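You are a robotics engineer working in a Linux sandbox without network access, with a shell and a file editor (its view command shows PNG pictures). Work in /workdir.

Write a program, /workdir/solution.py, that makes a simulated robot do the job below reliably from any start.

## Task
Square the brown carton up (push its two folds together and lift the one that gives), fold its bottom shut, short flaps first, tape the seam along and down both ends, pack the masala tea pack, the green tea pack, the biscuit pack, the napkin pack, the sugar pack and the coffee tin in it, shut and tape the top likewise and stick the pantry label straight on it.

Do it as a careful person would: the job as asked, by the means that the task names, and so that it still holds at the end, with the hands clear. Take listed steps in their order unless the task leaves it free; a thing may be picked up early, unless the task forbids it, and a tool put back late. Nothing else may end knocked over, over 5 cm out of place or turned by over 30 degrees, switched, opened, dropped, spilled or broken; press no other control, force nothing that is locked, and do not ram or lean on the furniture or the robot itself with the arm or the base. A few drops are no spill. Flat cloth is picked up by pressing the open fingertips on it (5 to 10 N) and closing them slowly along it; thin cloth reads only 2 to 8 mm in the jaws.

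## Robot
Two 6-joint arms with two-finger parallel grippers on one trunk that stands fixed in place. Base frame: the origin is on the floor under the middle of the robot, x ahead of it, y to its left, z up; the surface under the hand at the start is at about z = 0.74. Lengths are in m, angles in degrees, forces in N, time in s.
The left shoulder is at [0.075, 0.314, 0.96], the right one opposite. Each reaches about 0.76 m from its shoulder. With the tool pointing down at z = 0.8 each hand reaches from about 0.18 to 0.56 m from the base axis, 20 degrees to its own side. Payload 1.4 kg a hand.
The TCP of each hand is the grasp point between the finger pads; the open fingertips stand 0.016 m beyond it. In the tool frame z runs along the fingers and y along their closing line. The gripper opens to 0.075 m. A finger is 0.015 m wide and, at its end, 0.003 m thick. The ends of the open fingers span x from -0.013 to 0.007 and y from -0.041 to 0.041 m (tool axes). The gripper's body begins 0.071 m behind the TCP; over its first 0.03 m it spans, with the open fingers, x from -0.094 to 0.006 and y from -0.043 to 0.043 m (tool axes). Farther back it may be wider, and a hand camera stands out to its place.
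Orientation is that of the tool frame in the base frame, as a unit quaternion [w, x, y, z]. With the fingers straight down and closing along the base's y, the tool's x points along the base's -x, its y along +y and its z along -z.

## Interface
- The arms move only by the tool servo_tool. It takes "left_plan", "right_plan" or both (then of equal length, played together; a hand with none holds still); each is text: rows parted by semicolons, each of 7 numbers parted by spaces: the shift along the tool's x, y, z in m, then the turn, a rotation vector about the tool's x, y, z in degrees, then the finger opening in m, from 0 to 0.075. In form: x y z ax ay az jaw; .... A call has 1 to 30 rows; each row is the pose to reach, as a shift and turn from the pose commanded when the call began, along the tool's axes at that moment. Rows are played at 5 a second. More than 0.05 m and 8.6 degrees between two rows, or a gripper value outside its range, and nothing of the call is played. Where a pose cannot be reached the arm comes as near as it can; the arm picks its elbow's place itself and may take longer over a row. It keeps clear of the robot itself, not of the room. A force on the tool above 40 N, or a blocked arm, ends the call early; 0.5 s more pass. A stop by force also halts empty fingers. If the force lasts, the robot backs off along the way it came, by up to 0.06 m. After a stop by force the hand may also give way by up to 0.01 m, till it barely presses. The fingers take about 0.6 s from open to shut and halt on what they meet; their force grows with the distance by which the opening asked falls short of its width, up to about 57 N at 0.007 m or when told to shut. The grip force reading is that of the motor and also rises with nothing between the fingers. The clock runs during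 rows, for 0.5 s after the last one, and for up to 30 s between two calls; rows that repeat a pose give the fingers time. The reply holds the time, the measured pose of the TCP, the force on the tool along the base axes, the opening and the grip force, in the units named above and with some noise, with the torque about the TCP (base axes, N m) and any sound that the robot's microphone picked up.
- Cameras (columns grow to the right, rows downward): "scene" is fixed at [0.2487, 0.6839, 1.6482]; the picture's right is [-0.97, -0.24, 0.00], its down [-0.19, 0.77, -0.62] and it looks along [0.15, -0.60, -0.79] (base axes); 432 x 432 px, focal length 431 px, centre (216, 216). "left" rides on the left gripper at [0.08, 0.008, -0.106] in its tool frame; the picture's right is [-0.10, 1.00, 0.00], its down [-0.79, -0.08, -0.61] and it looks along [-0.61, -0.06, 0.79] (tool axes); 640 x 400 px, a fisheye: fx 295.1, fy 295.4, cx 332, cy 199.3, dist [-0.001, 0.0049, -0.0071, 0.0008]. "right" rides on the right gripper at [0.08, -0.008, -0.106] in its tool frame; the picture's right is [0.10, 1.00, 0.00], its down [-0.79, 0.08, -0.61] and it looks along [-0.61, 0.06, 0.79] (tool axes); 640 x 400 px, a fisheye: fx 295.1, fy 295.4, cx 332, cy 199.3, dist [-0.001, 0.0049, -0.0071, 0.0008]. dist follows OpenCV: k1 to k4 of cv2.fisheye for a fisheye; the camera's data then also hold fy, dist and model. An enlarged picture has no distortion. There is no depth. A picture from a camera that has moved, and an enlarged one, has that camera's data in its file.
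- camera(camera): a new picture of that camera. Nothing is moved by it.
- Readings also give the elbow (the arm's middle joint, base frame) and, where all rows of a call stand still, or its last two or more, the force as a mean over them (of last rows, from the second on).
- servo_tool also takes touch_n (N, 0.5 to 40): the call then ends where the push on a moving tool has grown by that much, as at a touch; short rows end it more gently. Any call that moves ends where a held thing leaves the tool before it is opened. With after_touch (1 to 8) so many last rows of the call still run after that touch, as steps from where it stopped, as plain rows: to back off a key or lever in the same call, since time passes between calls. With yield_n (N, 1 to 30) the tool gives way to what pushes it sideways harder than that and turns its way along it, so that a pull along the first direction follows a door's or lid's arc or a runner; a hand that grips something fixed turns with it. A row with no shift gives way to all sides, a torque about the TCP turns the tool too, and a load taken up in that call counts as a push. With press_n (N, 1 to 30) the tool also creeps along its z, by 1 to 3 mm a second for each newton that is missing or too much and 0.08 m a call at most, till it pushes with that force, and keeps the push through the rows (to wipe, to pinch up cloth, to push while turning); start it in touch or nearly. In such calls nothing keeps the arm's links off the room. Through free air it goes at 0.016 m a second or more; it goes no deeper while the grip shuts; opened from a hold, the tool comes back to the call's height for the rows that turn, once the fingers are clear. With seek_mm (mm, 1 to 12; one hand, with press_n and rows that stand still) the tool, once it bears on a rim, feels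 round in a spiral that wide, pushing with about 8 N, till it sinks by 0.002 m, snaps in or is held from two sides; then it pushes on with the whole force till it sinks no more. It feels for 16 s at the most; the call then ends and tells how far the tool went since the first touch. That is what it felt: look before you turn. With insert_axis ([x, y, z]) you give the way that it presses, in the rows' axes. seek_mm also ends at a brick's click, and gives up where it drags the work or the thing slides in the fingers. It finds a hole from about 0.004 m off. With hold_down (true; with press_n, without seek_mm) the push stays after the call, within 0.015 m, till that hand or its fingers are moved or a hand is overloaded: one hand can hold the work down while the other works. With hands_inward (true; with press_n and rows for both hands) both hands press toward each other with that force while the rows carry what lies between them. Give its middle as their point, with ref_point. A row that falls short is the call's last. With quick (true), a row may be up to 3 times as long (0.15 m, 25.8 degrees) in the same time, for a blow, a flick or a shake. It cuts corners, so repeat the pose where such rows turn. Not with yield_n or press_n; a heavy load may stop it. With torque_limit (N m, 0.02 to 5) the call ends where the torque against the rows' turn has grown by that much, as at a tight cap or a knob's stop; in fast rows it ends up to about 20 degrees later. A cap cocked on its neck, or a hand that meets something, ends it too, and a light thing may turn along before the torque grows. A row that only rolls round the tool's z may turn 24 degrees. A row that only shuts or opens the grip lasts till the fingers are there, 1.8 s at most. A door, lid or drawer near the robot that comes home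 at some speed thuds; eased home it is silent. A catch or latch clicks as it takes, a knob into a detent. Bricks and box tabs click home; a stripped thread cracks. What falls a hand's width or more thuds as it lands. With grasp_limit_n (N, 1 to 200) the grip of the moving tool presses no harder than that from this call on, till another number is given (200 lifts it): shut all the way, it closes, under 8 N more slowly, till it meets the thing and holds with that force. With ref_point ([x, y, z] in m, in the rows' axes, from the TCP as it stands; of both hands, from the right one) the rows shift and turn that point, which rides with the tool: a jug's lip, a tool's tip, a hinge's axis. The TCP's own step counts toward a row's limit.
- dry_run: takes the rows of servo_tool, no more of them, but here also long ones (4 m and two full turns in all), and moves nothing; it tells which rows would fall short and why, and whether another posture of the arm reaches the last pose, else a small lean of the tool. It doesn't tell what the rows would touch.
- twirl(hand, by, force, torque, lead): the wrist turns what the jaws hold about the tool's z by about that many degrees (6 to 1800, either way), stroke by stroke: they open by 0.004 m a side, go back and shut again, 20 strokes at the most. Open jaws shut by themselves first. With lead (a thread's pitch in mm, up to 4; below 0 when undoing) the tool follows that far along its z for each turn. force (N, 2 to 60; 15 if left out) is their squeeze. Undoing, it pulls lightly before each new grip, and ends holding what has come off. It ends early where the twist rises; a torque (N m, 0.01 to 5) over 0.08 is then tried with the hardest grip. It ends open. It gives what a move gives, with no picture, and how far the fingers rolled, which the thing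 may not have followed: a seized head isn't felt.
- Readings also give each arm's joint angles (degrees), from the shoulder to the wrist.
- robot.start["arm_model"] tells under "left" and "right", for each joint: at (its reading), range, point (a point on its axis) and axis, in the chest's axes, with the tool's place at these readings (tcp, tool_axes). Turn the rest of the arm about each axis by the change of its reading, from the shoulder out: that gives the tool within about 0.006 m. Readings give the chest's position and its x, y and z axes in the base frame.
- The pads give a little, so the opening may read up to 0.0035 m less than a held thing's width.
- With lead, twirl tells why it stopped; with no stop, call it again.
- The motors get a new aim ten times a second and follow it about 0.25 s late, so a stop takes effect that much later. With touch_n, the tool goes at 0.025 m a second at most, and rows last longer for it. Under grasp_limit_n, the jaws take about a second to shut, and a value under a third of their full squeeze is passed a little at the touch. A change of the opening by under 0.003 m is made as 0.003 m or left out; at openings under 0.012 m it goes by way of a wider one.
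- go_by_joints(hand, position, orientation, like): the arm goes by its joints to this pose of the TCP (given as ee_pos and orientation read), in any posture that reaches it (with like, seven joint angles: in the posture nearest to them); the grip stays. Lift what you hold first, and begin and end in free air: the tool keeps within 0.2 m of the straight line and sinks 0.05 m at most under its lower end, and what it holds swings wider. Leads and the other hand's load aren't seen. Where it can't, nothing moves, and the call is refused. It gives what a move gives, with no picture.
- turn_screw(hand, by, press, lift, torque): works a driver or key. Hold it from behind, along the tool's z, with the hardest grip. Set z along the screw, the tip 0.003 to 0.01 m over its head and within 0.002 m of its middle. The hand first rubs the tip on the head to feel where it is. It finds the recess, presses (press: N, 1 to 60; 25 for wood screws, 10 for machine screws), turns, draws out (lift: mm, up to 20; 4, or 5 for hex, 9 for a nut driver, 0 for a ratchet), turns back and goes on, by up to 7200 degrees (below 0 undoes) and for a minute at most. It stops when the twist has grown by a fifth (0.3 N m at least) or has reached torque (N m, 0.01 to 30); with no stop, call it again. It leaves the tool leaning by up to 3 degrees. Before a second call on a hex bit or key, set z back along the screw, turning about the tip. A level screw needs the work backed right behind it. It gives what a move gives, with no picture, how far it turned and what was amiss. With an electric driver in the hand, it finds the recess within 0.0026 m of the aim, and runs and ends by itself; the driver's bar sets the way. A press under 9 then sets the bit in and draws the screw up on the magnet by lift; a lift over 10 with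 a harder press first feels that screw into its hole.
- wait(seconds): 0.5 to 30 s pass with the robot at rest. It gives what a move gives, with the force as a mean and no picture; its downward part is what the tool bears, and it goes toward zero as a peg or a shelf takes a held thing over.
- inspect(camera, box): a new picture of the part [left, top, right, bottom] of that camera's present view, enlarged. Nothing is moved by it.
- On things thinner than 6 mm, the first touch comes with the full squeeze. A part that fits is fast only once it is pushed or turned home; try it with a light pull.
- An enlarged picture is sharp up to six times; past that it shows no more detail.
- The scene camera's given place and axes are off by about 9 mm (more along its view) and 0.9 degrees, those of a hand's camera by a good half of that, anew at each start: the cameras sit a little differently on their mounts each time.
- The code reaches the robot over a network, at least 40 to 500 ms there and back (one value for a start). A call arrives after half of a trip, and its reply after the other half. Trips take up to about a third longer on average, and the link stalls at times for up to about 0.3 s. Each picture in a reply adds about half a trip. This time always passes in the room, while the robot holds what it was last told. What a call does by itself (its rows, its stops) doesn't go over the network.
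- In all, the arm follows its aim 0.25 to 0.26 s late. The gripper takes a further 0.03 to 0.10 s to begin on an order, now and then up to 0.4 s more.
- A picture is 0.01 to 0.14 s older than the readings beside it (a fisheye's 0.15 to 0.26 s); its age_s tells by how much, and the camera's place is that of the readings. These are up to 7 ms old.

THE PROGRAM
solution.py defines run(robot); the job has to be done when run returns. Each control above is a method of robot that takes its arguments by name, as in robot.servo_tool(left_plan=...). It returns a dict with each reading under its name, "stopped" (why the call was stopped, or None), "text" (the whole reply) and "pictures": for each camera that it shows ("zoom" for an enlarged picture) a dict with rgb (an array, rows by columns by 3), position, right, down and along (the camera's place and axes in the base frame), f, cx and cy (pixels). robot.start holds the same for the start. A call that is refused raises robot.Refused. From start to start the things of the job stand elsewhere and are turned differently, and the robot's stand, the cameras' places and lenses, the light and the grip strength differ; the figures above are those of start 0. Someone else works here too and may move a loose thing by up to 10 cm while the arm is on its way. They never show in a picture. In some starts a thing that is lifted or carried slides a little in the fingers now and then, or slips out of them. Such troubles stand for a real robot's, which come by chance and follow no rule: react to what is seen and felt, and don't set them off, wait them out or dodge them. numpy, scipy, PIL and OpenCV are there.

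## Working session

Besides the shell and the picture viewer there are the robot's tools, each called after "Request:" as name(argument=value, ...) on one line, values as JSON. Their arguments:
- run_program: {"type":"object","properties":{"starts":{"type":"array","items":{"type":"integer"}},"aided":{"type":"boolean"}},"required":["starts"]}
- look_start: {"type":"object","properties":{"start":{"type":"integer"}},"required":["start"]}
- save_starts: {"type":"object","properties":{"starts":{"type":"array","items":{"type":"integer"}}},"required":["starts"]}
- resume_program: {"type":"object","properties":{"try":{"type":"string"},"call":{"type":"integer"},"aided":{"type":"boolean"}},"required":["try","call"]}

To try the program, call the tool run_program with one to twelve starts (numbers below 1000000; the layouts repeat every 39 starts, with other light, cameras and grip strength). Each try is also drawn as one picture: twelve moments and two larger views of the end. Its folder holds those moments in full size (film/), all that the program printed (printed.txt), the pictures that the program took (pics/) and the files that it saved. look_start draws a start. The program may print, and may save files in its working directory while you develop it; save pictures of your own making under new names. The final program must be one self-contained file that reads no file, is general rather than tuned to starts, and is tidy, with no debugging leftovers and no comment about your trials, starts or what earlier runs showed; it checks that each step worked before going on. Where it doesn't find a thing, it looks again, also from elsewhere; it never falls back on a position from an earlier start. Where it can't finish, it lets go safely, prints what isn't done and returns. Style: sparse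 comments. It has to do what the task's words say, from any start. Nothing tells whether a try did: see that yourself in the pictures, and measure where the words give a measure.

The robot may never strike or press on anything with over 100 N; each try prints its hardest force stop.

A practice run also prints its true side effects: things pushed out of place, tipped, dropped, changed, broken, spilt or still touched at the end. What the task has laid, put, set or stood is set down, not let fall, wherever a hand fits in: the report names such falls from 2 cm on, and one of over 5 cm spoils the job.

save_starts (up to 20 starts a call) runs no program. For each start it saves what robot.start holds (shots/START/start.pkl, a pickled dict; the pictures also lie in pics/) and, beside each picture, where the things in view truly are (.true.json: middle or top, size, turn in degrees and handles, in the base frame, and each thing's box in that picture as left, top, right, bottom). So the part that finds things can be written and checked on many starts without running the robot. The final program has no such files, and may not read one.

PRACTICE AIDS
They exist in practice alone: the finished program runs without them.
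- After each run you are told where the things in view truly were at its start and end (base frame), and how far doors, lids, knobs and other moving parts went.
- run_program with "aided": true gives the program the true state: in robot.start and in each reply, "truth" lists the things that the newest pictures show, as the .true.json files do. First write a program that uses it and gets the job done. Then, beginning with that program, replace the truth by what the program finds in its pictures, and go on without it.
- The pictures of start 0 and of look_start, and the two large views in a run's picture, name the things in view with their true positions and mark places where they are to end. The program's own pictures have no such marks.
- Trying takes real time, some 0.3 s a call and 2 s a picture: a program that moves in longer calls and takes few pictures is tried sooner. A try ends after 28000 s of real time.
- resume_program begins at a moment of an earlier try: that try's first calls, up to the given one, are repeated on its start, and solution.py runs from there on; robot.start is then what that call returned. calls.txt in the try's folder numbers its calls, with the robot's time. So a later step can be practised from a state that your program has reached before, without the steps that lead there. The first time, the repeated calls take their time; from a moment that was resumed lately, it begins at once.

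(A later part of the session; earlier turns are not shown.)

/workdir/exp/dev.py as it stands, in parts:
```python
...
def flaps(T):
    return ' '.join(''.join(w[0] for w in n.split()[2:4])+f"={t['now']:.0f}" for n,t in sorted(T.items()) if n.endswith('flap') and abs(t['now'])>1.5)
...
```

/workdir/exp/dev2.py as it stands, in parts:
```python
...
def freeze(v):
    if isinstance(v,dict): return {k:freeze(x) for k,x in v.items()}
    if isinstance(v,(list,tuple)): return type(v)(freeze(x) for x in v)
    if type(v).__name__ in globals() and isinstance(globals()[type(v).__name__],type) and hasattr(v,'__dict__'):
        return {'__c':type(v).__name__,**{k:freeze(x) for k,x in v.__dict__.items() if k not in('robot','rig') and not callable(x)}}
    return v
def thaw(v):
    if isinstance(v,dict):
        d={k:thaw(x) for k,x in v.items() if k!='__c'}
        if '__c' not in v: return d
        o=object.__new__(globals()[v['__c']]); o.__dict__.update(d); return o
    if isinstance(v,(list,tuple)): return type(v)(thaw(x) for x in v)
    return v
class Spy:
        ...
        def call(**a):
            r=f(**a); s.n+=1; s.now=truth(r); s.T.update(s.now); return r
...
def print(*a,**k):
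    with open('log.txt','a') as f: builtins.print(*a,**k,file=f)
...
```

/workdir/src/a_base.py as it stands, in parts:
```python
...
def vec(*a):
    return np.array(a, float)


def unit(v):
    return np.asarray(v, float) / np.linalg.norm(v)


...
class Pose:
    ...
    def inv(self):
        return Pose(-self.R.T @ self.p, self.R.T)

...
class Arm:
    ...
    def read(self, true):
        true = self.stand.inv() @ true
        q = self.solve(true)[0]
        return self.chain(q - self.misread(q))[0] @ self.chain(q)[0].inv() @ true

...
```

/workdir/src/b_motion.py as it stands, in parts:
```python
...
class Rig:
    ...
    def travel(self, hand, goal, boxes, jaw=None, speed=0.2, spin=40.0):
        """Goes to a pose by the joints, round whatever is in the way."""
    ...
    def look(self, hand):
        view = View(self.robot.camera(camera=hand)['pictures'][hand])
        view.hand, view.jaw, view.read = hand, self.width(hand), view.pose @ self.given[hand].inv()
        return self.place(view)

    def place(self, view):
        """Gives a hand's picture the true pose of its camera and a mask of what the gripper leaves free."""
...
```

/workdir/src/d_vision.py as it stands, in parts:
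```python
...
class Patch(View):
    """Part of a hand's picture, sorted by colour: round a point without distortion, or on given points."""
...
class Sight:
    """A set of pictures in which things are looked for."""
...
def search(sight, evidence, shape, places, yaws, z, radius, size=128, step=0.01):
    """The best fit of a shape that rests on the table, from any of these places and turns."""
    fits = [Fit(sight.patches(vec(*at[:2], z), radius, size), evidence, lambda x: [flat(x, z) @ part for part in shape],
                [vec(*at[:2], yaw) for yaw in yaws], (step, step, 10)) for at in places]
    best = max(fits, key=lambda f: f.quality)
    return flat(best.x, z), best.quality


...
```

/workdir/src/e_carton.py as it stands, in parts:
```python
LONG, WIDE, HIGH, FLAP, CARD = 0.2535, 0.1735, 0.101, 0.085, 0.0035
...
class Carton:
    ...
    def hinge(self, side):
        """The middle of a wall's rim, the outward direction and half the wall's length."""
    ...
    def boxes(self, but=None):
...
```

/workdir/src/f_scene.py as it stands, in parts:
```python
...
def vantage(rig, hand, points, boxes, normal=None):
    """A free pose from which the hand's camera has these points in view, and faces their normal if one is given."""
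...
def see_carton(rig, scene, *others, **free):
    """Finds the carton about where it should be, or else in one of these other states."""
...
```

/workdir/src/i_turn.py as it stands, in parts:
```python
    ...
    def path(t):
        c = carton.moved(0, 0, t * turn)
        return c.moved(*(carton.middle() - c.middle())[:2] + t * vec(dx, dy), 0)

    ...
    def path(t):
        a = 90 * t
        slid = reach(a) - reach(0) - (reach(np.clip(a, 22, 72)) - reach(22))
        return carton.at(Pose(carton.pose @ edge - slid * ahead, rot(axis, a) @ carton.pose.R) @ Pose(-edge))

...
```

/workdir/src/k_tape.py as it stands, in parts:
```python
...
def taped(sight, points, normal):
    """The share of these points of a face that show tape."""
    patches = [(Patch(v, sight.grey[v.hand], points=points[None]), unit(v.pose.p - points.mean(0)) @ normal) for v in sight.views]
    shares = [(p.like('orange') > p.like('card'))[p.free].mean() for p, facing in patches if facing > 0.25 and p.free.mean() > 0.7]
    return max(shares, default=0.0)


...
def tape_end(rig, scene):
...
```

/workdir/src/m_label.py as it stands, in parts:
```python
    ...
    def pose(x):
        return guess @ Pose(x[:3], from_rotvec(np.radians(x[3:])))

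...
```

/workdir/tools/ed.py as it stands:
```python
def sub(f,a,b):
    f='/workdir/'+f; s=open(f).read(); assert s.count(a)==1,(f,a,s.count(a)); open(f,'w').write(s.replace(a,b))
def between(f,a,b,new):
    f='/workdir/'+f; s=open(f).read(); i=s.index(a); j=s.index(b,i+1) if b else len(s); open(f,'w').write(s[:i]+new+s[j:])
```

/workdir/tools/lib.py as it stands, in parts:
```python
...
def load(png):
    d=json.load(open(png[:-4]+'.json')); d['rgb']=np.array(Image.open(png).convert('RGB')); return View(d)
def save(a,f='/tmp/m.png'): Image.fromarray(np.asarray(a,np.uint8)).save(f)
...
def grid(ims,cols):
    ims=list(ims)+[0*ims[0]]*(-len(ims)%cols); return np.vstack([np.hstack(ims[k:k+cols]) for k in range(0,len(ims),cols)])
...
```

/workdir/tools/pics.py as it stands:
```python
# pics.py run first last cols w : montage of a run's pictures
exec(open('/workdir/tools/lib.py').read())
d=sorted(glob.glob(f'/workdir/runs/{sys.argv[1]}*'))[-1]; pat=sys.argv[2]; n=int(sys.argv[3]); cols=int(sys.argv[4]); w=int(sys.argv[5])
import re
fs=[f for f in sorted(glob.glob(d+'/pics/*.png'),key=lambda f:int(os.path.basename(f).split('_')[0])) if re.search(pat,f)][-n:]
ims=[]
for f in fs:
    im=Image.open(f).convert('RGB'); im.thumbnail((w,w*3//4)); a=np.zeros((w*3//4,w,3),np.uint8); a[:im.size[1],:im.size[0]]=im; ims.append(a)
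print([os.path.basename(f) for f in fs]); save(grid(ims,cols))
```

View /tmp/m.png

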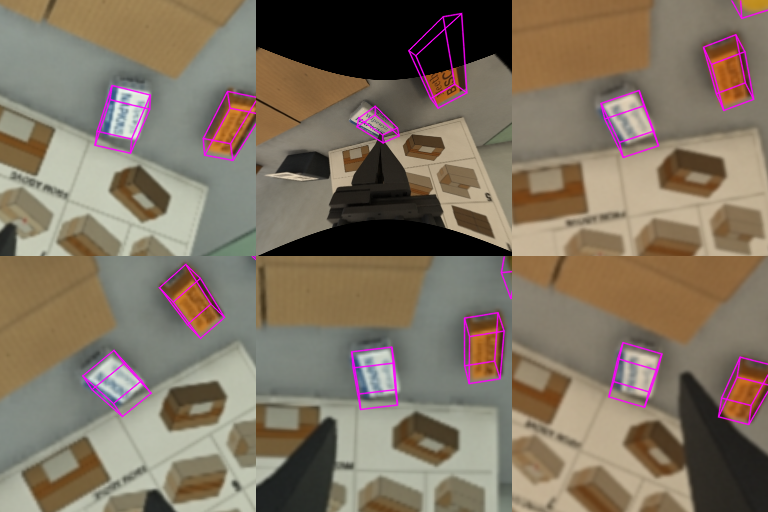

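```bash
cd /workdir && python3 tools/pics.py 095_start4 '/(44[4-9]|50[0-4])_' 6 3 420; ls runs/095_start4/pics | grep png | tail -32 | tr '\n' ' '
```

```text
['444_right.png', '446_right.png', '500_right.png', '502_right.png']
406_left.png 407_right.png 418_left.png 419_right.png 433_left.png 434_right.png 437_right.png 444_right.png 446_right.png 459_left.png 460_right.png 496_left.png 498_right.png 500_right.png 502_right.png 514_left.png 515_right.png 554_left.png 555_right.png 557_right.png 559_right.png 571_left.png 572_right.png 610_left.png 611_right.png 613_right.png 615_right.png 627_left.png 628_right.png 665_left.png 666_right.png 668_right.png 
```

View /tmp/m.png

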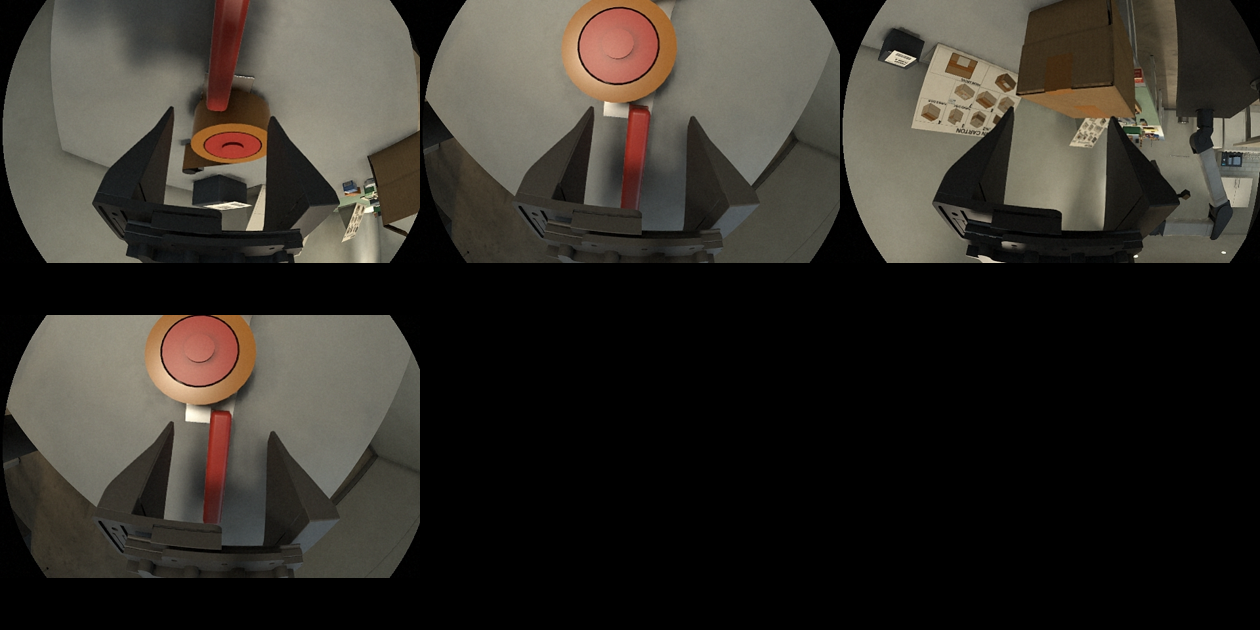

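```bash
cd /workdir && cat > tools/seam.py <<'E'
# seam.py run call... : enlarged views of the carton from saved carton_XXXX.pkl
exec(open('/workdir/tools/lib.py').read())
ims=[]
for c in sys.argv[2:]:
    views,grey,guess,k,(C,q),now=thaw(pickle.load(open(f'/workdir/runs/{sys.argv[1]}/carton_{int(c):04d}.pkl','rb')))
    for v in views[:2]: ims.append(Patch(v,grey[v.hand],C.pose.p-0.02*Z,0.16,320).rgb)
save(grid(ims,min(4,len(ims))))
E
python3 tools/seam.py 095_start4 447 502; grep -n "snap" runs/095_start*/gun.txt | cut -c1-130
```

```text
runs/095_start12/gun.txt:37:  [0, 177, -4] a22 tcp[-90, -26, -3] true[3, 176, -7] C[382, -29, 926] F [0, 0, -3] rip, snap 
runs/095_start25/gun.txt:44:  [-7, -133, -44] a23 tcp[-83, -33, -9] true[-9, -143, -48] C[388, -27, 843] F [0, -7, -7] snap, rip 
runs/095_start25/gun.txt:64:  [-8, -134, -41] a22 tcp[-75, -33, -8] true[-7, -160, -48] C[393, -14, 844] F [0, -6, -9] snap, rip 
runs/095_start4/gun.txt:13:  [4, -6, 15] a21 tcp[-82, -26, -14] true[12, -9, 14] C[358, -27, 925] F [-2, -3, 2] snap 
runs/095_start7/gun.txt:44:  [-7, -136, -42] a22 tcp[-68, -32, -2] true[-14, -142, -43] C[350, -22, 843] F [-3, -8, -6] snap, rip 
runs/095_start7/gun.txt:64:  [-7, -139, -42] a22 tcp[-81, -31, -3] true[-9, -142, -43] C[358, -32, 843] F [0, -8, -4] snap, rip 
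```

View /tmp/m.png

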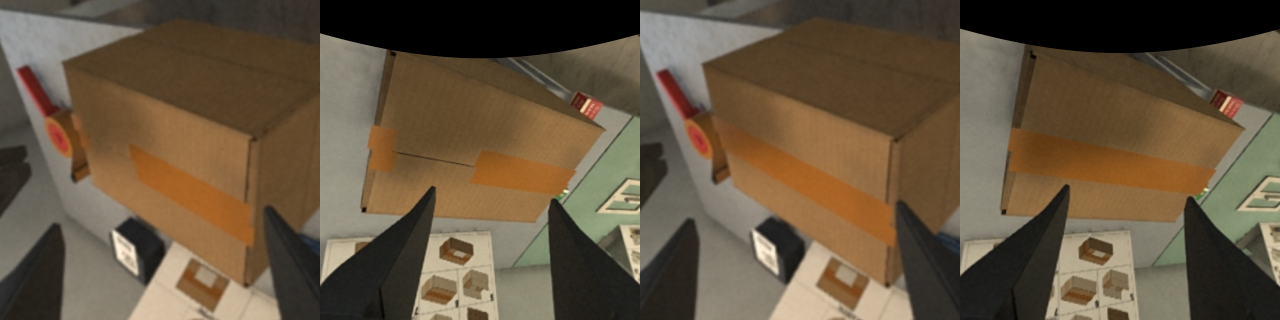

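```bash
cd /workdir && grep -E "cut |^taped|^held" runs/095_start*/log.txt | sed 's/runs.095_start//; s/log.txt//' | awk '/held/{h=$2} /cut/{c=$0} /taped/{print substr(c,1,110), h, $2, substr($3,1,4)}'; for s in 7 25; do echo; sed -n '1,22p;41,48p' runs/095_start$s/gun.txt | cut -c1-130 | awk '{print $1,$2,$3,$4,$8,$9,$10,$14,$15,$16,$17,$18,$19}' | paste - - ; done
```

```text
10/:  cut a24 tcp[-89, -28, -10] true[12, 153, 81] C[382, -43, 927] F [1, 4, 0] snap  True 1.0 1.0
10/:  cut a21 tcp[-87, -28, -11] true[3, 152, 73] C[383, -36, 927] F [-1, 0, -4]   True 1.0 1.0
12/:  cut a22 tcp[-69, -23, -1] true[14, 144, 79] C[395, -40, 927] F [1, 5, -1] snap  True 1.0 1.0
12/:  cut a22 tcp[-91, -23, -5] true[0, 151, 67] C[382, -29, 926] F [2, 3, 1]   True 1.0 1.0
18/:  cut a21 tcp[-81, -21, -6] true[13, 163, 83] C[367, -32, 927] F [2, 3, -1] snap  True 1.0 1.0
18/:  cut a22 tcp[-89, -21, -7] true[1, 158, 73] C[356, -29, 927] F [0, 5, 0] snap  True 0.9666666666666667 1.0
25/:  cut a22 tcp[-84, -27, -8] true[7, 156, 64] C[400, -25, 927] F [-3, -4, -8]   True 0.9666666666666667 1.0
25/:  cut a20 tcp[-84, -26, -9] true[4, 151, 76] C[388, -31, 927] F [2, 4, -1]   True 0.9666666666666667 1.0
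25/:  cut a22 tcp[-87, -26, -6] true[12, 156, 84] C[388, -27, 843] F [1, 4, -2] snap  True 1.0 1.0
25/:  cut a22 tcp[-79, -27, -5] true[13, 136, 81] C[393, -14, 844] F [2, 5, -2] snap  True 1.0 1.0
30/:  cut a21 tcp[-78, -28, -20] true[-2, 139, 31] C[415, -42, 927] F [2, 4, -1] snap  True 0.9666666666666667 1.0
30/:  cut a22 tcp[-88, -26, -22] true[-6, 135, 15] C[404, -32, 927] F [2, 4, -2]   True 0.9 1.0
4/:  cut a21 tcp[-85, -23, -17] true[4, 154, 73] C[360, -33, 925] F [2, 8, 2]   True 0.6 0.66
4/:  cut a22 tcp[-91, -24, -17] true[2, 153, 79] C[361, -35, 925] F [0, 1, -5] snap  True 1.0 0.73
4/:  cut a22 tcp[-90, -24, -17] true[4, 154, 83] C[362, -36, 925] F [1, 3, -2] snap  True 1.0 0.4
4/:  cut a23 tcp[-91, -24, -17] true[4, 144, 73] C[360, -37, 925] F [-1, -2, -6]   True 1.0 0.4
5/:  cut a25 tcp[-87, -27, -10] true[3, 144, 71] C[361, -48, 927] F [1, 7, 2]   True 1.0 1.0
5/:  cut a21 tcp[-83, -27, -14] true[-3, 157, 52] C[350, -33, 927] F [-1, -2, -6]   True 1.0 0.46
5/:  cut a22 tcp[-86, -27, -14] true[2, 145, 74] C[353, -33, 927] F [1, 4, 0]   True 1.0 0.33
5/:  cut a22 tcp[-87, -28, -12] true[1, 150, 79] C[354, -33, 927] F [2, 9, 2]   True 1.0 0.73
7/:  cut a22 tcp[-75, -24, -2] true[5, 159, 79] C[370, -41, 927] F [0, 5, -1] snap  True 1.0 1.0
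7/:  cut a22 tcp[-80, -25, -4] true[10, 163, 83] C[358, -29, 927] F [1, 6, 0] snap  True 1.0 1.0
7/:  cut a22 tcp[-73, -26, -2] true[1, 157, 79] C[350, -22, 843] F [-1, -2, -7] snap  True 1.0 1.0
7/:  cut a22 tcp[-84, -25, -4] true[-1, 158, 76] C[358, -32, 843] F [0, 3, -3] snap  True 1.0 1.0

[0, -170, -54] a22 true[0, -168, -52] F [1, -1, -3]  	[0, -154, -54] a22 true[1, -153, -55] F [1, -1, -3]  
[2, -143, -56] a22 true[2, -142, -55] F [-1, 0, -4]  	[-2, -139, -54] a23 true[1, -141, -54] F [2, -7, -3]  
[-4, -139, -40] a23 true[-1, -143, -42] F [0, -7, -6] rip 	[-1, -139, -22] a22 true[0, -142, -23] F [0, -5, -8] rip 
[-1, -139, -13] a22 true[0, -142, -15] F [0, -6, -6] rip 	[-1, -139, -5] a22 true[0, -142, -6] F [-1, -6, -6]  
[-19, -100, 23] a22 true[-19, -100, 23] F [0, 0, -4] rip 	[2, -103, 11] a22 true[5, -99, 14] F [-1, -1, 2] rip 
[8, -90, 11] a22 true[10, -87, 14] F [-2, -3, 1] rip 	[5, -47, 11] a22 true[8, -45, 13] F [0, -1, 2] rip 
[1, -3, 12] a22 true[4, -2, 13] F [-2, -4, 1] rip 	[1, 31, 12] a22 true[3, 33, 13] F [1, -1, 4] rip 
[2, 68, 12] a22 true[6, 70, 13] F [1, -3, 2] rip 	[0, 97, 12] a22 true[2, 101, 14] F [0, -4, 2] rip 
[7, 182, 4] a22 true[8, 185, 3] F [0, 0, -2]  	[5, 194, -8] a22 true[8, 196, -9] F [-1, -4, -5]  
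[6, 196, -20] a22 true[9, 198, -22] F [0, 1, -2]  	[0, -170, -55] a21 true[1, -169, -58] F [4, -2, -3]  
[1, -155, -54] a21 true[3, -154, -57] F [3, -2, -3]  	[1, -142, -57] a21 true[2, -143, -60] F [1, -3, -3]  
[1, -155, -54] a22 true[-7, -156, -54] F [2, -3, -3]  	[0, -141, -55] a22 true[-6, -142, -56] F [0, -2, -2]  
[-2, -137, -53] a22 true[-9, -142, -54] F [2, -8, -5] rip 	[-7, -136, -42] a22 true[-14, -142, -43] F [-3, -8, -6] snap, rip
[-3, -137, -23] a22 true[-9, -142, -25] F [0, -7, -7] rip 	[-1, -137, -17] a22 true[-8, -142, -17] F [0, -5, -5] rip 
[0, -138, -9] a21 true[-8, -142, -11] F [0, -4, -6]  	[1, -137, 1] a22 true[-5, -142, -1] F [1, -6, -4]  

[1, -171, -55] a22 true[4, -170, -56] F [1, -1, -3]  	[0, -154, -54] a22 true[3, -153, -56] F [0, -1, -3]  
[0, -142, -56] a23 true[5, -143, -59] F [1, -2, -3]  	[-2, -138, -55] a22 true[3, -142, -58] F [1, -9, -4]  
[-5, -138, -42] a22 true[0, -141, -46] F [-1, -8, -7] rip 	[0, -137, -20] a22 true[4, -141, -24] F [-1, -8, -4] rip 
[0, -137, -11] a22 true[4, -141, -15] F [-3, -5, -7] rip 	[0, -137, -3] a22 true[4, -142, -8] F [-1, -6, -6]  
[-11, -104, 25] a21 true[-8, -105, 23] F [-3, 0, -7] rip 	[-2, -107, 13] a22 true[2, -104, 14] F [1, 2, 4] rip 
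[5, -91, 14] a22 true[12, -89, 14] F [0, 0, 5]  	[4, -48, 14] a22 true[10, -47, 14] F [3, 0, 4] rip 
[2, -2, 14] a21 true[9, 0, 14] F [0, -2, 1] rip 	[0, 31, 14] a22 true[8, 31, 14] F [-1, -3, 2] rip 
[0, 68, 14] a22 true[8, 68, 14] F [-1, -4, 2] rip 	[1, 98, 14] a22 true[11, 100, 14] F [-2, -5, 0] rip 
[4, 183, 6] a22 true[13, 184, 3] F [0, -3, -3] rip 	[5, 198, -4] a22 true[13, 198, -7] F [2, 5, -1]  
[4, 197, -25] a22 true[14, 199, -28] F [0, 2, -3]  	[1, -171, -54] a21 true[0, -175, -57] F [2, -2, -3]  
[0, -154, -55] a21 true[0, -160, -58] F [0, -1, -4]  	[-2, -137, -53] a21 true[-2, -141, -55] F [1, -1, -5]  
[0, -155, -56] a23 true[-1, -160, -57] F [1, -2, -3]  	[-1, -138, -55] a23 true[-3, -143, -56] F [2, -2, -4]  
[-3, -133, -51] a23 true[-4, -143, -54] F [0, -8, -3] rip 	[-7, -133, -44] a23 true[-9, -143, -48] F [0, -7, -7] snap, rip
[-3, -133, -24] a23 true[-5, -142, -27] F [2, -9, -5] rip 	[-2, -133, -17] a22 true[-6, -143, -21] F [2, -6, -6]  
[-1, -133, -10] a23 true[-4, -143, -14] F [2, -8, -4] rip 	[0, -133, -1] a22 true[-3, -143, -5] F [-3, -6, -7]  
```

```bash
cd /workdir && cat > /tmp/t4.py <<'E'
import re,glob,collections
import numpy as np
R=[]
for f in glob.glob('/workdir/runs/0[89]*/gun.txt'):
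    for l in open(f):
        m=re.search(r'^\s*\[(.*?)\] a(\d+) tcp\[(.*?)\] true\[(.*?)\] C\[.*?\] F \[(.*?)\](.*)',l)
        if not m: continue
        b,t,F=[np.array(eval(m.group(i))) for i in (1,4,5)]
        if -95<t[1]<110 and 10<t[2]<20: R.append((t[0],t[0]-b[0],t[1],F[2],'rip' in m.group(6),f.split('/')[-2]))
d=collections.defaultdict(list)
for r in R: d[int(r[0])].append(r[4])
print({k:f'{sum(v)}/{len(v)}' for k,v in sorted(d.items())})
d=collections.defaultdict(list)
for r in R: d[int(r[3])].append(r[4])
print({k:f'{sum(v)}/{len(v)}' for k,v in sorted(d.items())})
d=collections.defaultdict(list)
for r in R: d[r[5]].append(r[1])
print({k:(round(np.mean(v),1),round(np.std(v),1)) for k,v in sorted(d.items())})
d=collections.defaultdict(list)
for r in R: d[int((r[2]+110)//40)].append((r[0]-r[1],r[4]))
print({k:(np.mean(v,0).round(1).tolist(),np.std(v,0).round(1)[0]) for k,v in sorted(d.items())})
E
python3 /tmp/t4.py; grep -h "see_carton" runs/095_start*/log.txt | sed 's/.*err //' | awk '{print $1,$2,$3,$4}' | tr '\n' ';' | cut -c1-3000
```

```text
{-3: '3/3', -2: '5/5', -1: '1/1', 0: '3/3', 1: '12/12', 2: '14/14', 3: '6/6', 4: '17/18', 5: '14/15', 6: '12/14', 7: '9/9', 8: '11/11', 9: '3/5', 10: '8/9', 11: '6/7', 12: '1/5', 13: '2/2', 14: '2/2', 16: '1/2', 18: '2/2', 19: '1/1', 20: '1/1', 23: '1/1'}
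{-1: '1/1', 0: '16/16', 1: '39/39', 2: '41/47', 3: '22/25', 4: '11/14', 5: '4/5', 6: '1/1'}
{'091_start22': (np.float64(8.6), np.float64(8.4)), '095_start10': (np.float64(2.7), np.float64(1.6)), '095_start12': (np.float64(8.3), np.float64(2.9)), '095_start18': (np.float64(7.8), np.float64(3.5)), '095_start25': (np.float64(3.8), np.float64(3.3)), '095_start30': (np.float64(6.8), np.float64(2.1)), '095_start4': (np.float64(3.0), np.float64(2.6)), '095_start5': (np.float64(-0.1), np.float64(2.4)), '095_start7': (np.float64(0.7), np.float64(3.2))}
{0: ([5.7, 0.4], np.float64(1.9)), 1: ([4.6, 1.0], np.float64(1.5)), 2: ([1.4, 1.0], np.float64(1.0)), 3: ([0.8, 1.0], np.float64(1.2)), 4: ([0.8, 1.0], np.float64(1.0)), 5: ([0.7, 1.0], np.float64(1.0))}
[0, 6, 0] 0.8;[-1, 3, 0] 2.4;[-1, 3, 0] 0.7;[2, 5, 0] 1.0;[2, 2, 0] 1.1;[5, 5, 0] 1.5;[4, 5, 0] 0.6;[1, 4, 0] 0.9;[1, 6, 0] 0.7;[0, 3, 0] 0.8;[-1, 6, 0] 0.4;[1, 1, 0] 0.0;[1, 5, 0] -0.4;[1, 4, 0] 0.4;[2, 6, -2] -0.9;[-2, 4, 1] -0.8;[2, 5, 1] 1.7;[-1, 2, 1] 0.7;[-2, 3, 1] -1.0;[-8, 3, 0] -0.2;[-8, -6, 0] 0.5;[-6, -2, 0] 0.7;[-8, -1, 0] -0.2;[-6, -2, 0] -0.5;[-5, -5, 0] 0.6;[-5, 1, 0] -0.4;[-7, -5, 0] -0.5;[-8, 0, 0] -0.6;[-8, 2, 0] 0.1;[-11, 0, 0] -1.1;[-5, -4, 0] -0.0;[-7, 2, 0] -1.4;[-8, 1, 0] -0.4;[-40, 6, 29] -4.9;[-55, -9, 47] -0.2;[3, 8, 66] 0.1;[-7, 2, 84] -1.0;[44, 0, 39] 2.0;[-8, 1, 0] -0.8;[-4, -7, 0] -1.1;[-4, -4, 0] -0.5;[-5, -2, 0] -1.3;[-5, -1, 0] -0.6;[-5, -5, 0] -0.2;[-3, -1, 0] -0.7;[-5, 1, 0] -0.9;[-6, 0, 0] -0.3;[-4, 0, 0] 0.2;[-5, -1, 0] 0.9;[-6, -4, 0] -2.1;[-5, 0, 0] -0.9;[-5, 1, 0] -0.7;[-6, 1, -2] -1.4;[-3, 0, 1] -0.6;[-5, 4, 1] -0.7;[-6, 2, 1] -1.2;[-5, 3, 1] -0.9;[-5, -1, 1] -1.8;[-6, -3, 1] -1.7;[-5, -2, 1] -0.4;[-6, -1, 1] 0.0;[-6, -2, 1] -0.4;[-5, -1, 1] -0.6;[-6, 1, 1] -0.8;[-9, 0, 1] -0.7;[-7, -3, 1]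 -0.5;[-5, 1, 1] -1.2;[25, 17, -36] -1.0;[('bring', 'see_carton(rig, scene, **free)'),;[-3, 2, 0] 1.2;[-2, 5, 0] 0.6;[0, -5, 0] 2.3;[-1, 0, 0] 1.0;[-1, -2, 0] 1.3;[0, 2, 0] 1.9;[1, -3, 0] 1.6;[0, 4, 0] 0.6;[-2, -2, 0] 1.5;[-3, 6, 0] 2.9;[-2, 3, 0] 1.1;[3, 2, 0] 2.3;[-1, -3, 0] 1.6;[-3, 4, 0] 0.2;[-3, 3, -2] 0.7;[0, 2, 1] 1.2;[-2, 3, 1] 0.2;[-1, -1, 1] 0.5;[1, 4, 0] 0.6;[0, 3, 1] 1.0;[1, 2, 1] 2.1;[-2, 2, 1] 0.8;[-3, 1, 1] 2.1;[-4, 0, 1] 1.5;[-3, 2, 1] 0.7;[-1, 1, 1] 0.9;[-1, 3, 1] 1.1;[-2, 3, 1] 1.0;[-2, 1, 1] 2.3;[-3, 2, 1] 0.8;[2, 3, 1] -0.0;[-2, 1, 0] -1.0;[-3, 4, 1] 1.7;[-3, 2, 1] 1.9;[-3, 3, 1] 1.3;[-4, 2, 1] 2.6;[11, 2, 0] 0.2;[15, -2, 0] 0.4;[13, -1, 0] 0.1;[13, -3, 0] 0.5;[14, -2, 0] 0.3;[14, -2, 0] 1.5;[15, 2, -1] 0.1;[15, -4, 0] 1.9;[15, -1, -1] -0.1;[13, 1, 0] -0.7;[12, 5, 0] 1.8;[14, 1, -1] -0.6;[16, -1, 0] 1.0;[14, 1, 0] -0.2;[13, 1, 0] -0.5;[15, -1, -2] 1.4;[13, 2, 0] -0.2;[15, 5, 0] -0.5;[12, 8, 1] 1.0;[13, 2, 0] 0.3;[11, 3, 1] 1.4;[13, 2, 1] 1.2;[14, 3, 1] 0.2;[12, 0, 1] 0.2;[13, 0, 1] 0.3;[13, 0, 1] 0.0;[13, 1, 1] 0.2;[13, -1, 1] 0.3;[0, -7, 0] -0.3;[2, -2, 2] -0.2;[-3, -6, 2] 0.4;[1, -2, 2] 0.5;[2, -5, 2] 0.4;[6, -3, 2] 0.4;[6, -5, 2] 0.5;[3, -2, 2] -0.4;[2, -8, 2] 1.1;[1, -8, 2] 1.3;[1, -8, 2] 1.5;[1, -8, 2] 1.2;[0, 4, 0] 0.6;[3, -2, 0] 1.2;[2, -4, 0] 1.5;[4, 2, 0] 0.4;[5, -3, 0] 0.8;[6, -3, 0] 1.1;[3, 0, 0] 0.6;[3, -3, 0] 0.6;[1, -3, 0] 1.1;[2, -1, 0] 0.5;[1, 2, 0] 0.7;[5, -1, 0] 1.9;[3, 6, 0] 0.4;[1, -3, 0] 2.8;[0, -4, 0] 2.3;[2, -4, 0] 1.8;[3, 1, -2] 0.3;[2, 0, 1] 0.1;[5, 4, 1] -0.1;[-1, -4, 1] 0.2;[2, -1, 0] -0.8;[5, 0, 1] 0.4;[4, 3, 0] 0.1;[3, 2, 1] -1.1;[1, -2, 1] 1.0;[1, -2, 0] 1.1;[2, 0, 0] -0.8;[0, -1, 1] 0.7;[0, 5, 1] 0.0;[3, 0, 1] 0.6;[4, 0, 1] 0.8;[2, -1, 1] 0.6;[1, 0, 1] 0.5;[2, 0, 1] 0.6;[3, -1, 1] 0.2;[4, 1, 1] 0.5;[3, -2, 1] 0.9;[5, 0,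 1] 0.3;[-9, 7, 0] 0.4;[-4, 2, 0] -0.1;[-4, -3, 0] 2.4;[-4, 1, 0] -0.1;[-4, 0, 0] 1.0;[-2, -1, 0] 1.1;[-2, 3, 0] -0.3;[-3, 4, 0] 0.0;[-6, 6, 0] -0.2;[-6, -
```

```bash
cd /workdir && cat > tools/t_tail.py <<'E'
exec(open('/workdir/tools/lib.py').read())
import re
ims=[];ims2=[]
def cases():
  for d in sorted(glob.glob('/workdir/runs/095_start*')):
    g,S=thaw(pickle.load(open(d+'/mark_flaps.pkl','rb'))[2])
    L=open(d+'/log.txt').read().split('\n')
    pics=sorted(glob.glob(d+'/pics/*_right.png'),key=lambda f:int(os.path.basename(f).split('_')[0]))
    for i,l in enumerate(L):
        if l.startswith('taped'):
            c=int(re.search(r' c(\d+) ',L[i-1]).group(1))
            views,grey,guess,k,(C,q),now=thaw(pickle.load(open(f'{d}/carton_{c:04d}.pkl','rb')))
            j=[n for n,f in enumerate(pics) if np.allclose(load(f).pose.p,(views[1].read@g.given['right']).p,atol=1e-5)][-1]
            v=load(pics[j+1]); v.hand,v.jaw,v.read='right',.075,v.pose@g.given['right'].inv(); g.place(v)
            yield d[-2:],g,C,views,v
if __name__=='__main__':
  K=list(cases()); pickle.dump(freeze(K),open('/tmp/tails.pkl','wb'))
  for s,g,C,views,v in K:
    P=C.pose@np.array([[(x,-LONG/2-CARD/2,z) for x in np.linspace(-.07,.07,100)] for z in np.linspace(.01,-.075,60)])
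    p=Patch(v,g.grey['right'],points=P); ims.append(np.vstack([np.clip(p.rgb*1.6,0,255),np.dstack([np.clip((-p.tint[...,1]-.2)*300,0,255)]*3)]))
  save(grid(ims,8))
E
python3 tools/t_tail.py
```

```text
(no output)
```

View /tmp/m.png

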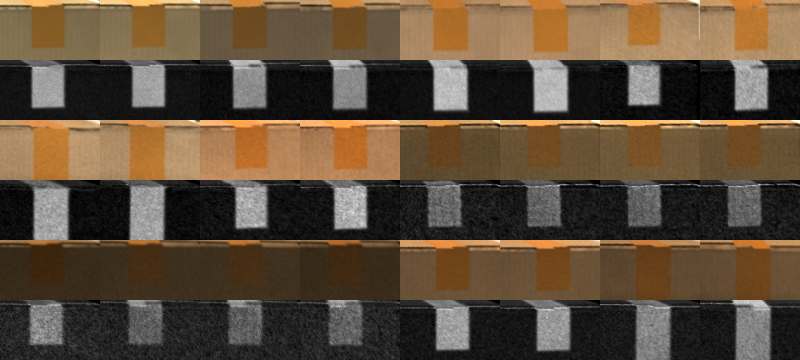

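```bash
cd /workdir && python3 - <<'E'
exec(open('/workdir/tools/ed.py').read())
between('src/k_tape.py',"def taped(","def tape_end(",'''def taped(sight, carton, line, normal):
    """The share of the points along a face's middle where it is more orange than to either side."""
    points = carton.pose @ (line + vec(-0.056, -0.048, -0.011, -0.008, 0.008, 0.011, 0.048, 0.056)[:, None, None] * X)
    shares = []
    for view in sight.views:
        patch = Patch(view, sight.grey[view.hand], points=points)
        blue, free = patch.tint[..., 1], patch.free[2:6].all(0)
        beside = np.median(blue[[0, 1, 6, 7]][patch.free[[0, 1, 6, 7]]]) if patch.free.mean() > 0.7 else -np.inf
        if unit(view.pose.p - points.mean((0, 1))) @ normal > 0.25 and free.mean() > 0.7:
            shares.append((blue[2:6].mean(0) < beside - 0.11)[free].mean())
    return max(shares, default=0.0)


def strip_holds(rig, scene):
    """Looks whether the flaps are shut, with tape along the seam and down the right wall."""
    carton = see_carton(rig, scene, flaps=('near', 'far'))
    seam, tail = np.linspace((0, -0.115, 2 * CARD), (0, 0.1, 2 * CARD), 40), np.linspace((0, 0, -0.008), (0, 0, -0.036), 10) - (LONG + CARD) / 2 * Y
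    out, along = carton.hinge('right')[1], taped(scene.sight, carton, seam, Z)
    rig.travel('right', vantage(rig, 'right', carton.pose @ np.vstack([tail - 0.05 * X, tail + 0.05 * X]), scene.boxes(), out), scene.boxes())
    down = taped(Sight(rig, [rig.look('right')]), carton, tail, out); print('taped', along, down)
    if min(carton.flaps['near'], carton.flaps['far']) < 70 or along < 0.88 or down < 0.75:
        return False
    carton.flaps.update(near=90, far=90)
    return True


''')
E
cat > /tmp/t5.py <<'E'
exec(open('/workdir/tools/lib.py').read())
for s,g,C,views,v in thaw(pickle.load(open('/tmp/tails.pkl','rb'))):
    seam, tail = np.linspace((0, -0.115, 2 * CARD), (0, 0.1, 2 * CARD), 40), np.linspace((0, 0, -0.008), (0, 0, -0.036), 10) - (LONG + CARD) / 2 * Y
    print(s,[round(taped(Sight(g,[w]),C,seam,Z),2) for w in views],taped(Sight(g,[v]),C,tail,C.hinge('right')[1]),taped(Sight(g,[v]),C,tail-.06*Z,C.hinge('right')[1]),[round(a) for a in C.flaps.values()],end=' | ')
E
python3 /tmp/t5.py | sed 's/np.float64//g'
```

```text
10 [(1.0), (1.0)] 1.0 0.0 [85, 88, 87, 87] | 10 [(1.0), (1.0)] 1.0 0.0 [86, 88, 87, 87] | 12 [(1.0), (1.0)] 1.0 0.0 [89, 89, 86, 87] | 12 [(1.0), (1.0)] 1.0 0.0 [86, 89, 87, 86] | 18 [(1.0), (1.0)] 1.0 0.0 [90, 89, 87, 87] | 18 [(1.0), (1.0)] 1.0 0.0 [90, 89, 87, 87] | 25 [(1.0), (1.0)] 1.0 0.0 [87, 87, 87, 87] | 25 [(1.0), (1.0)] 1.0 0.0 [88, 89, 87, 87] | 25 [(1.0), (1.0)] 1.0 1.0 [90, 89, 87, 85] | 25 [(1.0), (1.0)] 1.0 1.0 [89, 90, 85, 87] | 30 [(1.0), (1.0)] 1.0 0.0 [90, 89, 87, 87] | 30 [(1.0), (1.0)] 1.0 0.0 [87, 89, 87, 87] | t4 [(0.62), (0.62)] 1.0 0.0 [86, 80, 87, 87] | t4 [(1.0), (1.0)] 1.0 0.0 [90, 78, 87, 87] | t4 [(1.0), (1.0)] 1.0 0.0 [90, 80, 87, 87] | t4 [(0.98), (1.0)] 1.0 0.0 [87, 80, 87, 87] | t5 [(0.98), (1.0)] 1.0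 0.0 [90, 90, 87, 87] | t5 [(1.0), (1.0)] 1.0 0.0 [90, 90, 87, 87] | t5 [(0.95), (1.0)] 1.0 0.0 [90, 90, 87, 87] | t5 [(0.92), (1.0)] 1.0 0.0 [89, 90, 87, 87] | t7 [(1.0), (1.0)] 1.0 0.0 [89, 88, 87, 87] | t7 [(1.0), (1.0)] 1.0 0.0 [88, 88, 87, 87] | t7 [(1.0), (1.0)] 1.0 1.0 [89, 90, 87, 85] | t7 [(1.0), (1.0)] 1.0 1.0 [89, 89, 85, 87] | 
```

```bash
cd /workdir && cat src/e_carton.py; sed -n '/strip2 call/,$p' runs/095_start12/log.txt | cut -c1-170; grep -A9 "tip_over" runs/095_start12/trace.txt | head -24 | cut -c1-190
```

```text
LONG, WIDE, HIGH, FLAP, CARD = 0.2535, 0.1735, 0.101, 0.085, 0.0035
SIDES = ('near', 'far', 'left', 'right')
LYING = rot(Y, -90)


class Carton:
    """Its frame is at the middle of the rim that is up or faces the robot: z out of that end, y along the long walls."""

    def __init__(self, pose, skew=0.0, flaps=None, shut=False):
        self.pose, self.skew, self.shut = pose, skew, shut
        self.flaps = dict.fromkeys(SIDES, 0.0) | (flaps or {})
        self.depth = HIGH + (0.002 if shut else FLAP)

    def at(self, pose):
        return Carton(pose, self.skew, self.flaps, self.shut)

    def moved(self, dx, dy, turn):
        return self.at(Pose(self.pose.p + (dx, dy, 0), rot(Z, turn) @ self.pose.R))

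    def skewed(self, skew):
        """The carton leaning by this much; a wall that lies on the table stays in place."""
        shift = WIDE / 2 * self.pose.R[2, 0] * vec(cosd(skew) - cosd(self.skew), sind(skew) - sind(self.skew), 0)
        return Carton(self.pose @ Pose(shift), skew, self.flaps, self.shut)

    def renamed(self):
        """The same carton, with its sides named anew after it was turned half round."""
        flaps = {side: self.flaps[SIDES[k ^ 1]] for k, side in enumerate(SIDES)}
        return Carton(self.pose @ Pose(0 * Z, rot(Z, 180)), self.skew, flaps, self.shut)

    def lying(self):
        return self.pose.R[2, 2] < 0.5

    def middle(self):
        return self.pose @ (-HIGH / 2 * Z)

    def yaw(self):
        return math.degrees(math.atan2(-self.pose.R[0, 1], self.pose.R[1, 1]))

    def hinge(self, side):
        """The middle of a wall's rim, the outward direction and half the wall's length."""
        x, y, z = self.pose.R.T
        across = cosd(self.skew) * x + sind(self.skew) * y
        s = 1 if side in ('far', 'left') else -1
        if side in ('near', 'far'):
            return self.pose.p + s * WIDE / 2 * across, s * x, LONG / 2
        return self.pose.p + s * LONG / 2 * y, s * cross(z, across), WIDE / 2

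    def boxes(self, but=None):
        boxes, z = [], self.pose.R[:, 2]
        for side in SIDES:
            middle, out, half = self.hinge(side)
            boxes.append((Pose(middle - self.depth / 2 * z, frame(z, x=out)), vec(0.002, half, self.depth / 2)))
            up = cosd(self.flaps[side]) * z - sind(self.flaps[side]) * out
            if side != but:
                boxes.append((Pose(middle + FLAP / 2 * up, frame(up, y=cross(z, out))), vec(0.002, half, FLAP / 2)))
        return boxes

    def outline(self):
        """The convex parts that make up what is seen of it."""
        parts, rim, z = [], [], self.pose.R[:, 2]
        for side in SIDES:
            middle, out, half = self.hinge(side)
            ends = middle + CARD / 2 * out + np.outer((1, -1), cross(z, out)) * half
            parts.append(np.vstack([ends, ends + FLAP * (cosd(self.flaps[side]) * z - sind(self.flaps[side]) * out)]))
            rim += [ends, ends - self.depth * z]
        return parts + [np.vstack(rim)]


def find_carton(sight, guess, skews=None, flaps=()):
    """Fits the carton's outline, and with it its skew (from any of these) and the angles of these flaps."""
    def carton(x):
        c = guess.skewed(x[3]).moved(*x[:3])
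        c.flaps.update(zip(flaps, x[4:]))
        return c

    def evidence(p):
        card = p.like('card', 'orange') if guess.flaps['near'] > 80 or guess.shut else p.like('card')
        return 2 * card - 1 + p.dark * (1 - card)

    patches = sight.patches(guess.middle(), 0.25, 288, 6)
    rest = vec(*[guess.flaps[side] for side in flaps])
    shifts = ((0, 0), (0.04, 0), (-0.04, 0), (0, 0.04), (0, -0.04))
    fit = Fit(patches, evidence, lambda x: carton(x).outline(),
              [(*d, turn, skew, *rest) for d in shifts for turn in (0, -12, 12) for skew in skews or [guess.skew]],
              [0.01, 0.01, 4, 4 * bool(skews)] + [10] * len(flaps), lambda x: 1e-7 * np.sum((x[4:] - rest) ** 2))
    return carton(fit.x), fit.quality
[strip2 call 465 t=1010 real 666]
t1039 c475 see_carton q0.77 at [0.476, -0.039, 0.876] yaw -11.6 err [-40, 6, 29] -4.9 skew 0.0/1.2 [86, 89, 87, 86] bb=90 lb=90 
t1062 c485 see_carton q0.86 at [0.368, -0.032, 0.876] yaw 7.2 err [-55, -9, 47] -0.2 skew 0.0/1.2 [86, 89, 87, 86] bb=90 rb=90 
t1088 c494 see_carton q0.85 at [0.469, -0.007, 0.876] yaw 6.7 err [3, 8, 66] 0.1 skew 0.0/-1.2 [86, 89, 87, 86] fb=90 rb=90 
t1108 c503 see_carton q0.87 at [0.368, -0.027, 0.876] yaw -3.0 err [-7, 2, 84] -1.0 skew 0.0/-1.2 [86, 89, 87, 86] lb=90 
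tips right -4 (-40, 0, 0) [0.0, 0.0, 0.0] x[-0.98, 0.05, 0.17] z[-0.1, 0.65, -0.75]
t1133 c512 see_carton q0.86 at [0.444, -0.023, 0.876] yaw -3.9 err [44, 0, 39] 2.0 skew 0.0/-1.2 [86, 89, 87, 86] fb=90 lb=90 rb=90 
[('drive', 'f(g,S); mark(g,tag,S)'), ('turn_upright', "raise Failed('the carton could not be turned over')")] Failed('the carton could not be turned over')
468 t1019 tip_over>squeeze_along l[336,105,890]F[2,6,0]w0 r[320,-170,893]F[0,-6,1]w0 M [0.384, -0.035, 0.877] rv [-125, 4, 125] th 91 bb=90 lb=91 rb=90
469 t1025 tip_over>squeeze_along l[505,90,891]F[4,5,3]w1 r[489,-184,882]F[3,-8,2]w0 M [0.509, -0.042, 0.849] rv [-10, -9, 174] th 91 bb=90 lb=90 rb=90
470 t1027 tip_over>squeeze_along l[507,124,873]F[3,0,0]w1 r[485,-214,877]F[-4,2,-1]w0 M [0.515, -0.045, 0.846] rv [-1, -13, 173] th 91 bb=90 lb=90 rb=90
471 t1031 overview>travel l[393,31,988]F[4,-2,2]w1 M [0.515, -0.045, 0.846] rv [-1, -13, 173] th 91 bb=90 lb=90
472 t1035 overview>travel l[247,92,1009]F[1,0,1]w75 M [0.515, -0.045, 0.846] rv [-1, -13, 173] th 91 bb=90 fb=90 lb=90
473 t1039 overview>travel r[343,-194,981]F[1,0,-1]w75 M [0.515, -0.046, 0.846] rv [-1, -13, 173] th 91 bb=90 lb=90
476 t1044 meet>travel l[442,141,965]F[-1,0,0]w15 M [0.515, -0.045, 0.846] rv [-1, -13, 173] th 91 rb=90
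477 t1048 meet>travel l[503,126,892]F[-6,0,1]w0 M [0.515, -0.045, 0.846] rv [-1, -13, 174] th 91 bb=90 rb=90
478 t1050 meet>travel r[440,-203,889]F[-5,1,0]w0 M [0.515, -0.045, 0.846] rv [-1, -13, 173] th 91 lb=90 rb=90
479 t1052 shove>squeeze_along l[497,97,887]F[4,4,-1]w0 r[443,-177,890]F[1,-4,0]w0 M [0.518, -0.038, 0.847] rv [-1, -14, 172] th 91 lb=90 rb=90
480 t1055 shove>squeeze_along l[366,110,886]F[3,3,1]w0 r[383,-170,889]F[-2,-4,0]w0 M [0.421, -0.019, 0.847] rv [1, 13, -172] th 91 lb=90 rb=90
481 t1056 shove>squeeze_along l[364,139,885]F[1,-1,-1]w0 r[381,-199,889]F[-5,2,0]w0 M [0.423, -0.023, 0.829] rv [0, 0, -173] th 91 lb=90 rb=90
--
488 t1072 tip_over>squeeze_along l[308,96,897]F[-2,4,0]w0 r[334,-171,889]F[1,-4,-1]w0 M [0.421, -0.025, 0.83] rv [-1, 0, -174] th 91 lb=90 lt=7 rb=90 rt=6
489 t1078 tip_over>squeeze_along l[473,115,891]F[-1,6,2]w0 r[502,-152,889]F[1,-7,2]w0 M [0.47, -0.018, 0.811] rv [-112, -4, -133] th 91 lb=90 lt=10 rb=90 rt=5
490 t1079 tip_over>squeeze_along l[470,151,872]F[6,0,0]w0 r[506,-186,876]F[-8,1,0]w0 M [0.466, -0.016, 0.81] rv [-109, -6, -137] th 91 lb=90 rb=90
491 t1084 overview>travel l[292,141,931]F[1,0,0]w75 M [0.466, -0.016, 0.81] rv [-109, -6, -137] th 91 lb=90
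492 t1088 overview>travel r[310,-147,1069]F[1,0,0]w75 M [0.466, -0.015, 0.81] rv [-109, -6, -137] th 91 fb=90 rb=90
495 t1092 meet>travel l[446,159,890]F[1,1,0]w30 M [0.466, -0.015, 0.81] rv [-109, -6, -137] th 91 rb=90
496 t1095 meet>travel r[483,-173,889]F[-5,0,-1]w0 M [0.466, -0.016, 0.81] rv [-109, -6, -137] th 91 lb=90 rb=90
497 t1096 shove>squeeze_along l[448,128,891]F[-2,3,0]w0 r[480,-143,887]F[-4,-3,-1]w0 M [0.463, -0.007, 0.81] rv [-109, -7, -136] th 91 lb=90 lt=2 rb=90 rt=2
498 t1100 shove>squeeze_along l[382,108,888]F[2,4,0]w0 r[366,-167,889]F[3,-3,-1]w0 M [0.37, -0.028, 0.81] rv [113, -1, 136] th 91 lb=90 lt=2 rb=90 rt=2
499 t1101 shove>squeeze_along l[382,140,886]F[1,-1,-1]w0 r[363,-200,889]F[-4,2,0]w0 M [0.375, -0.028, 0.792] rv [126, -2, 126] th 91 lb=90 rb=90
500 t1105 overview>travel l[271,123,1035]F[-1,0,-1]w75 M [0.375, -0.028, 0.792] rv [126, -2, 126] th 91 lb=90
```

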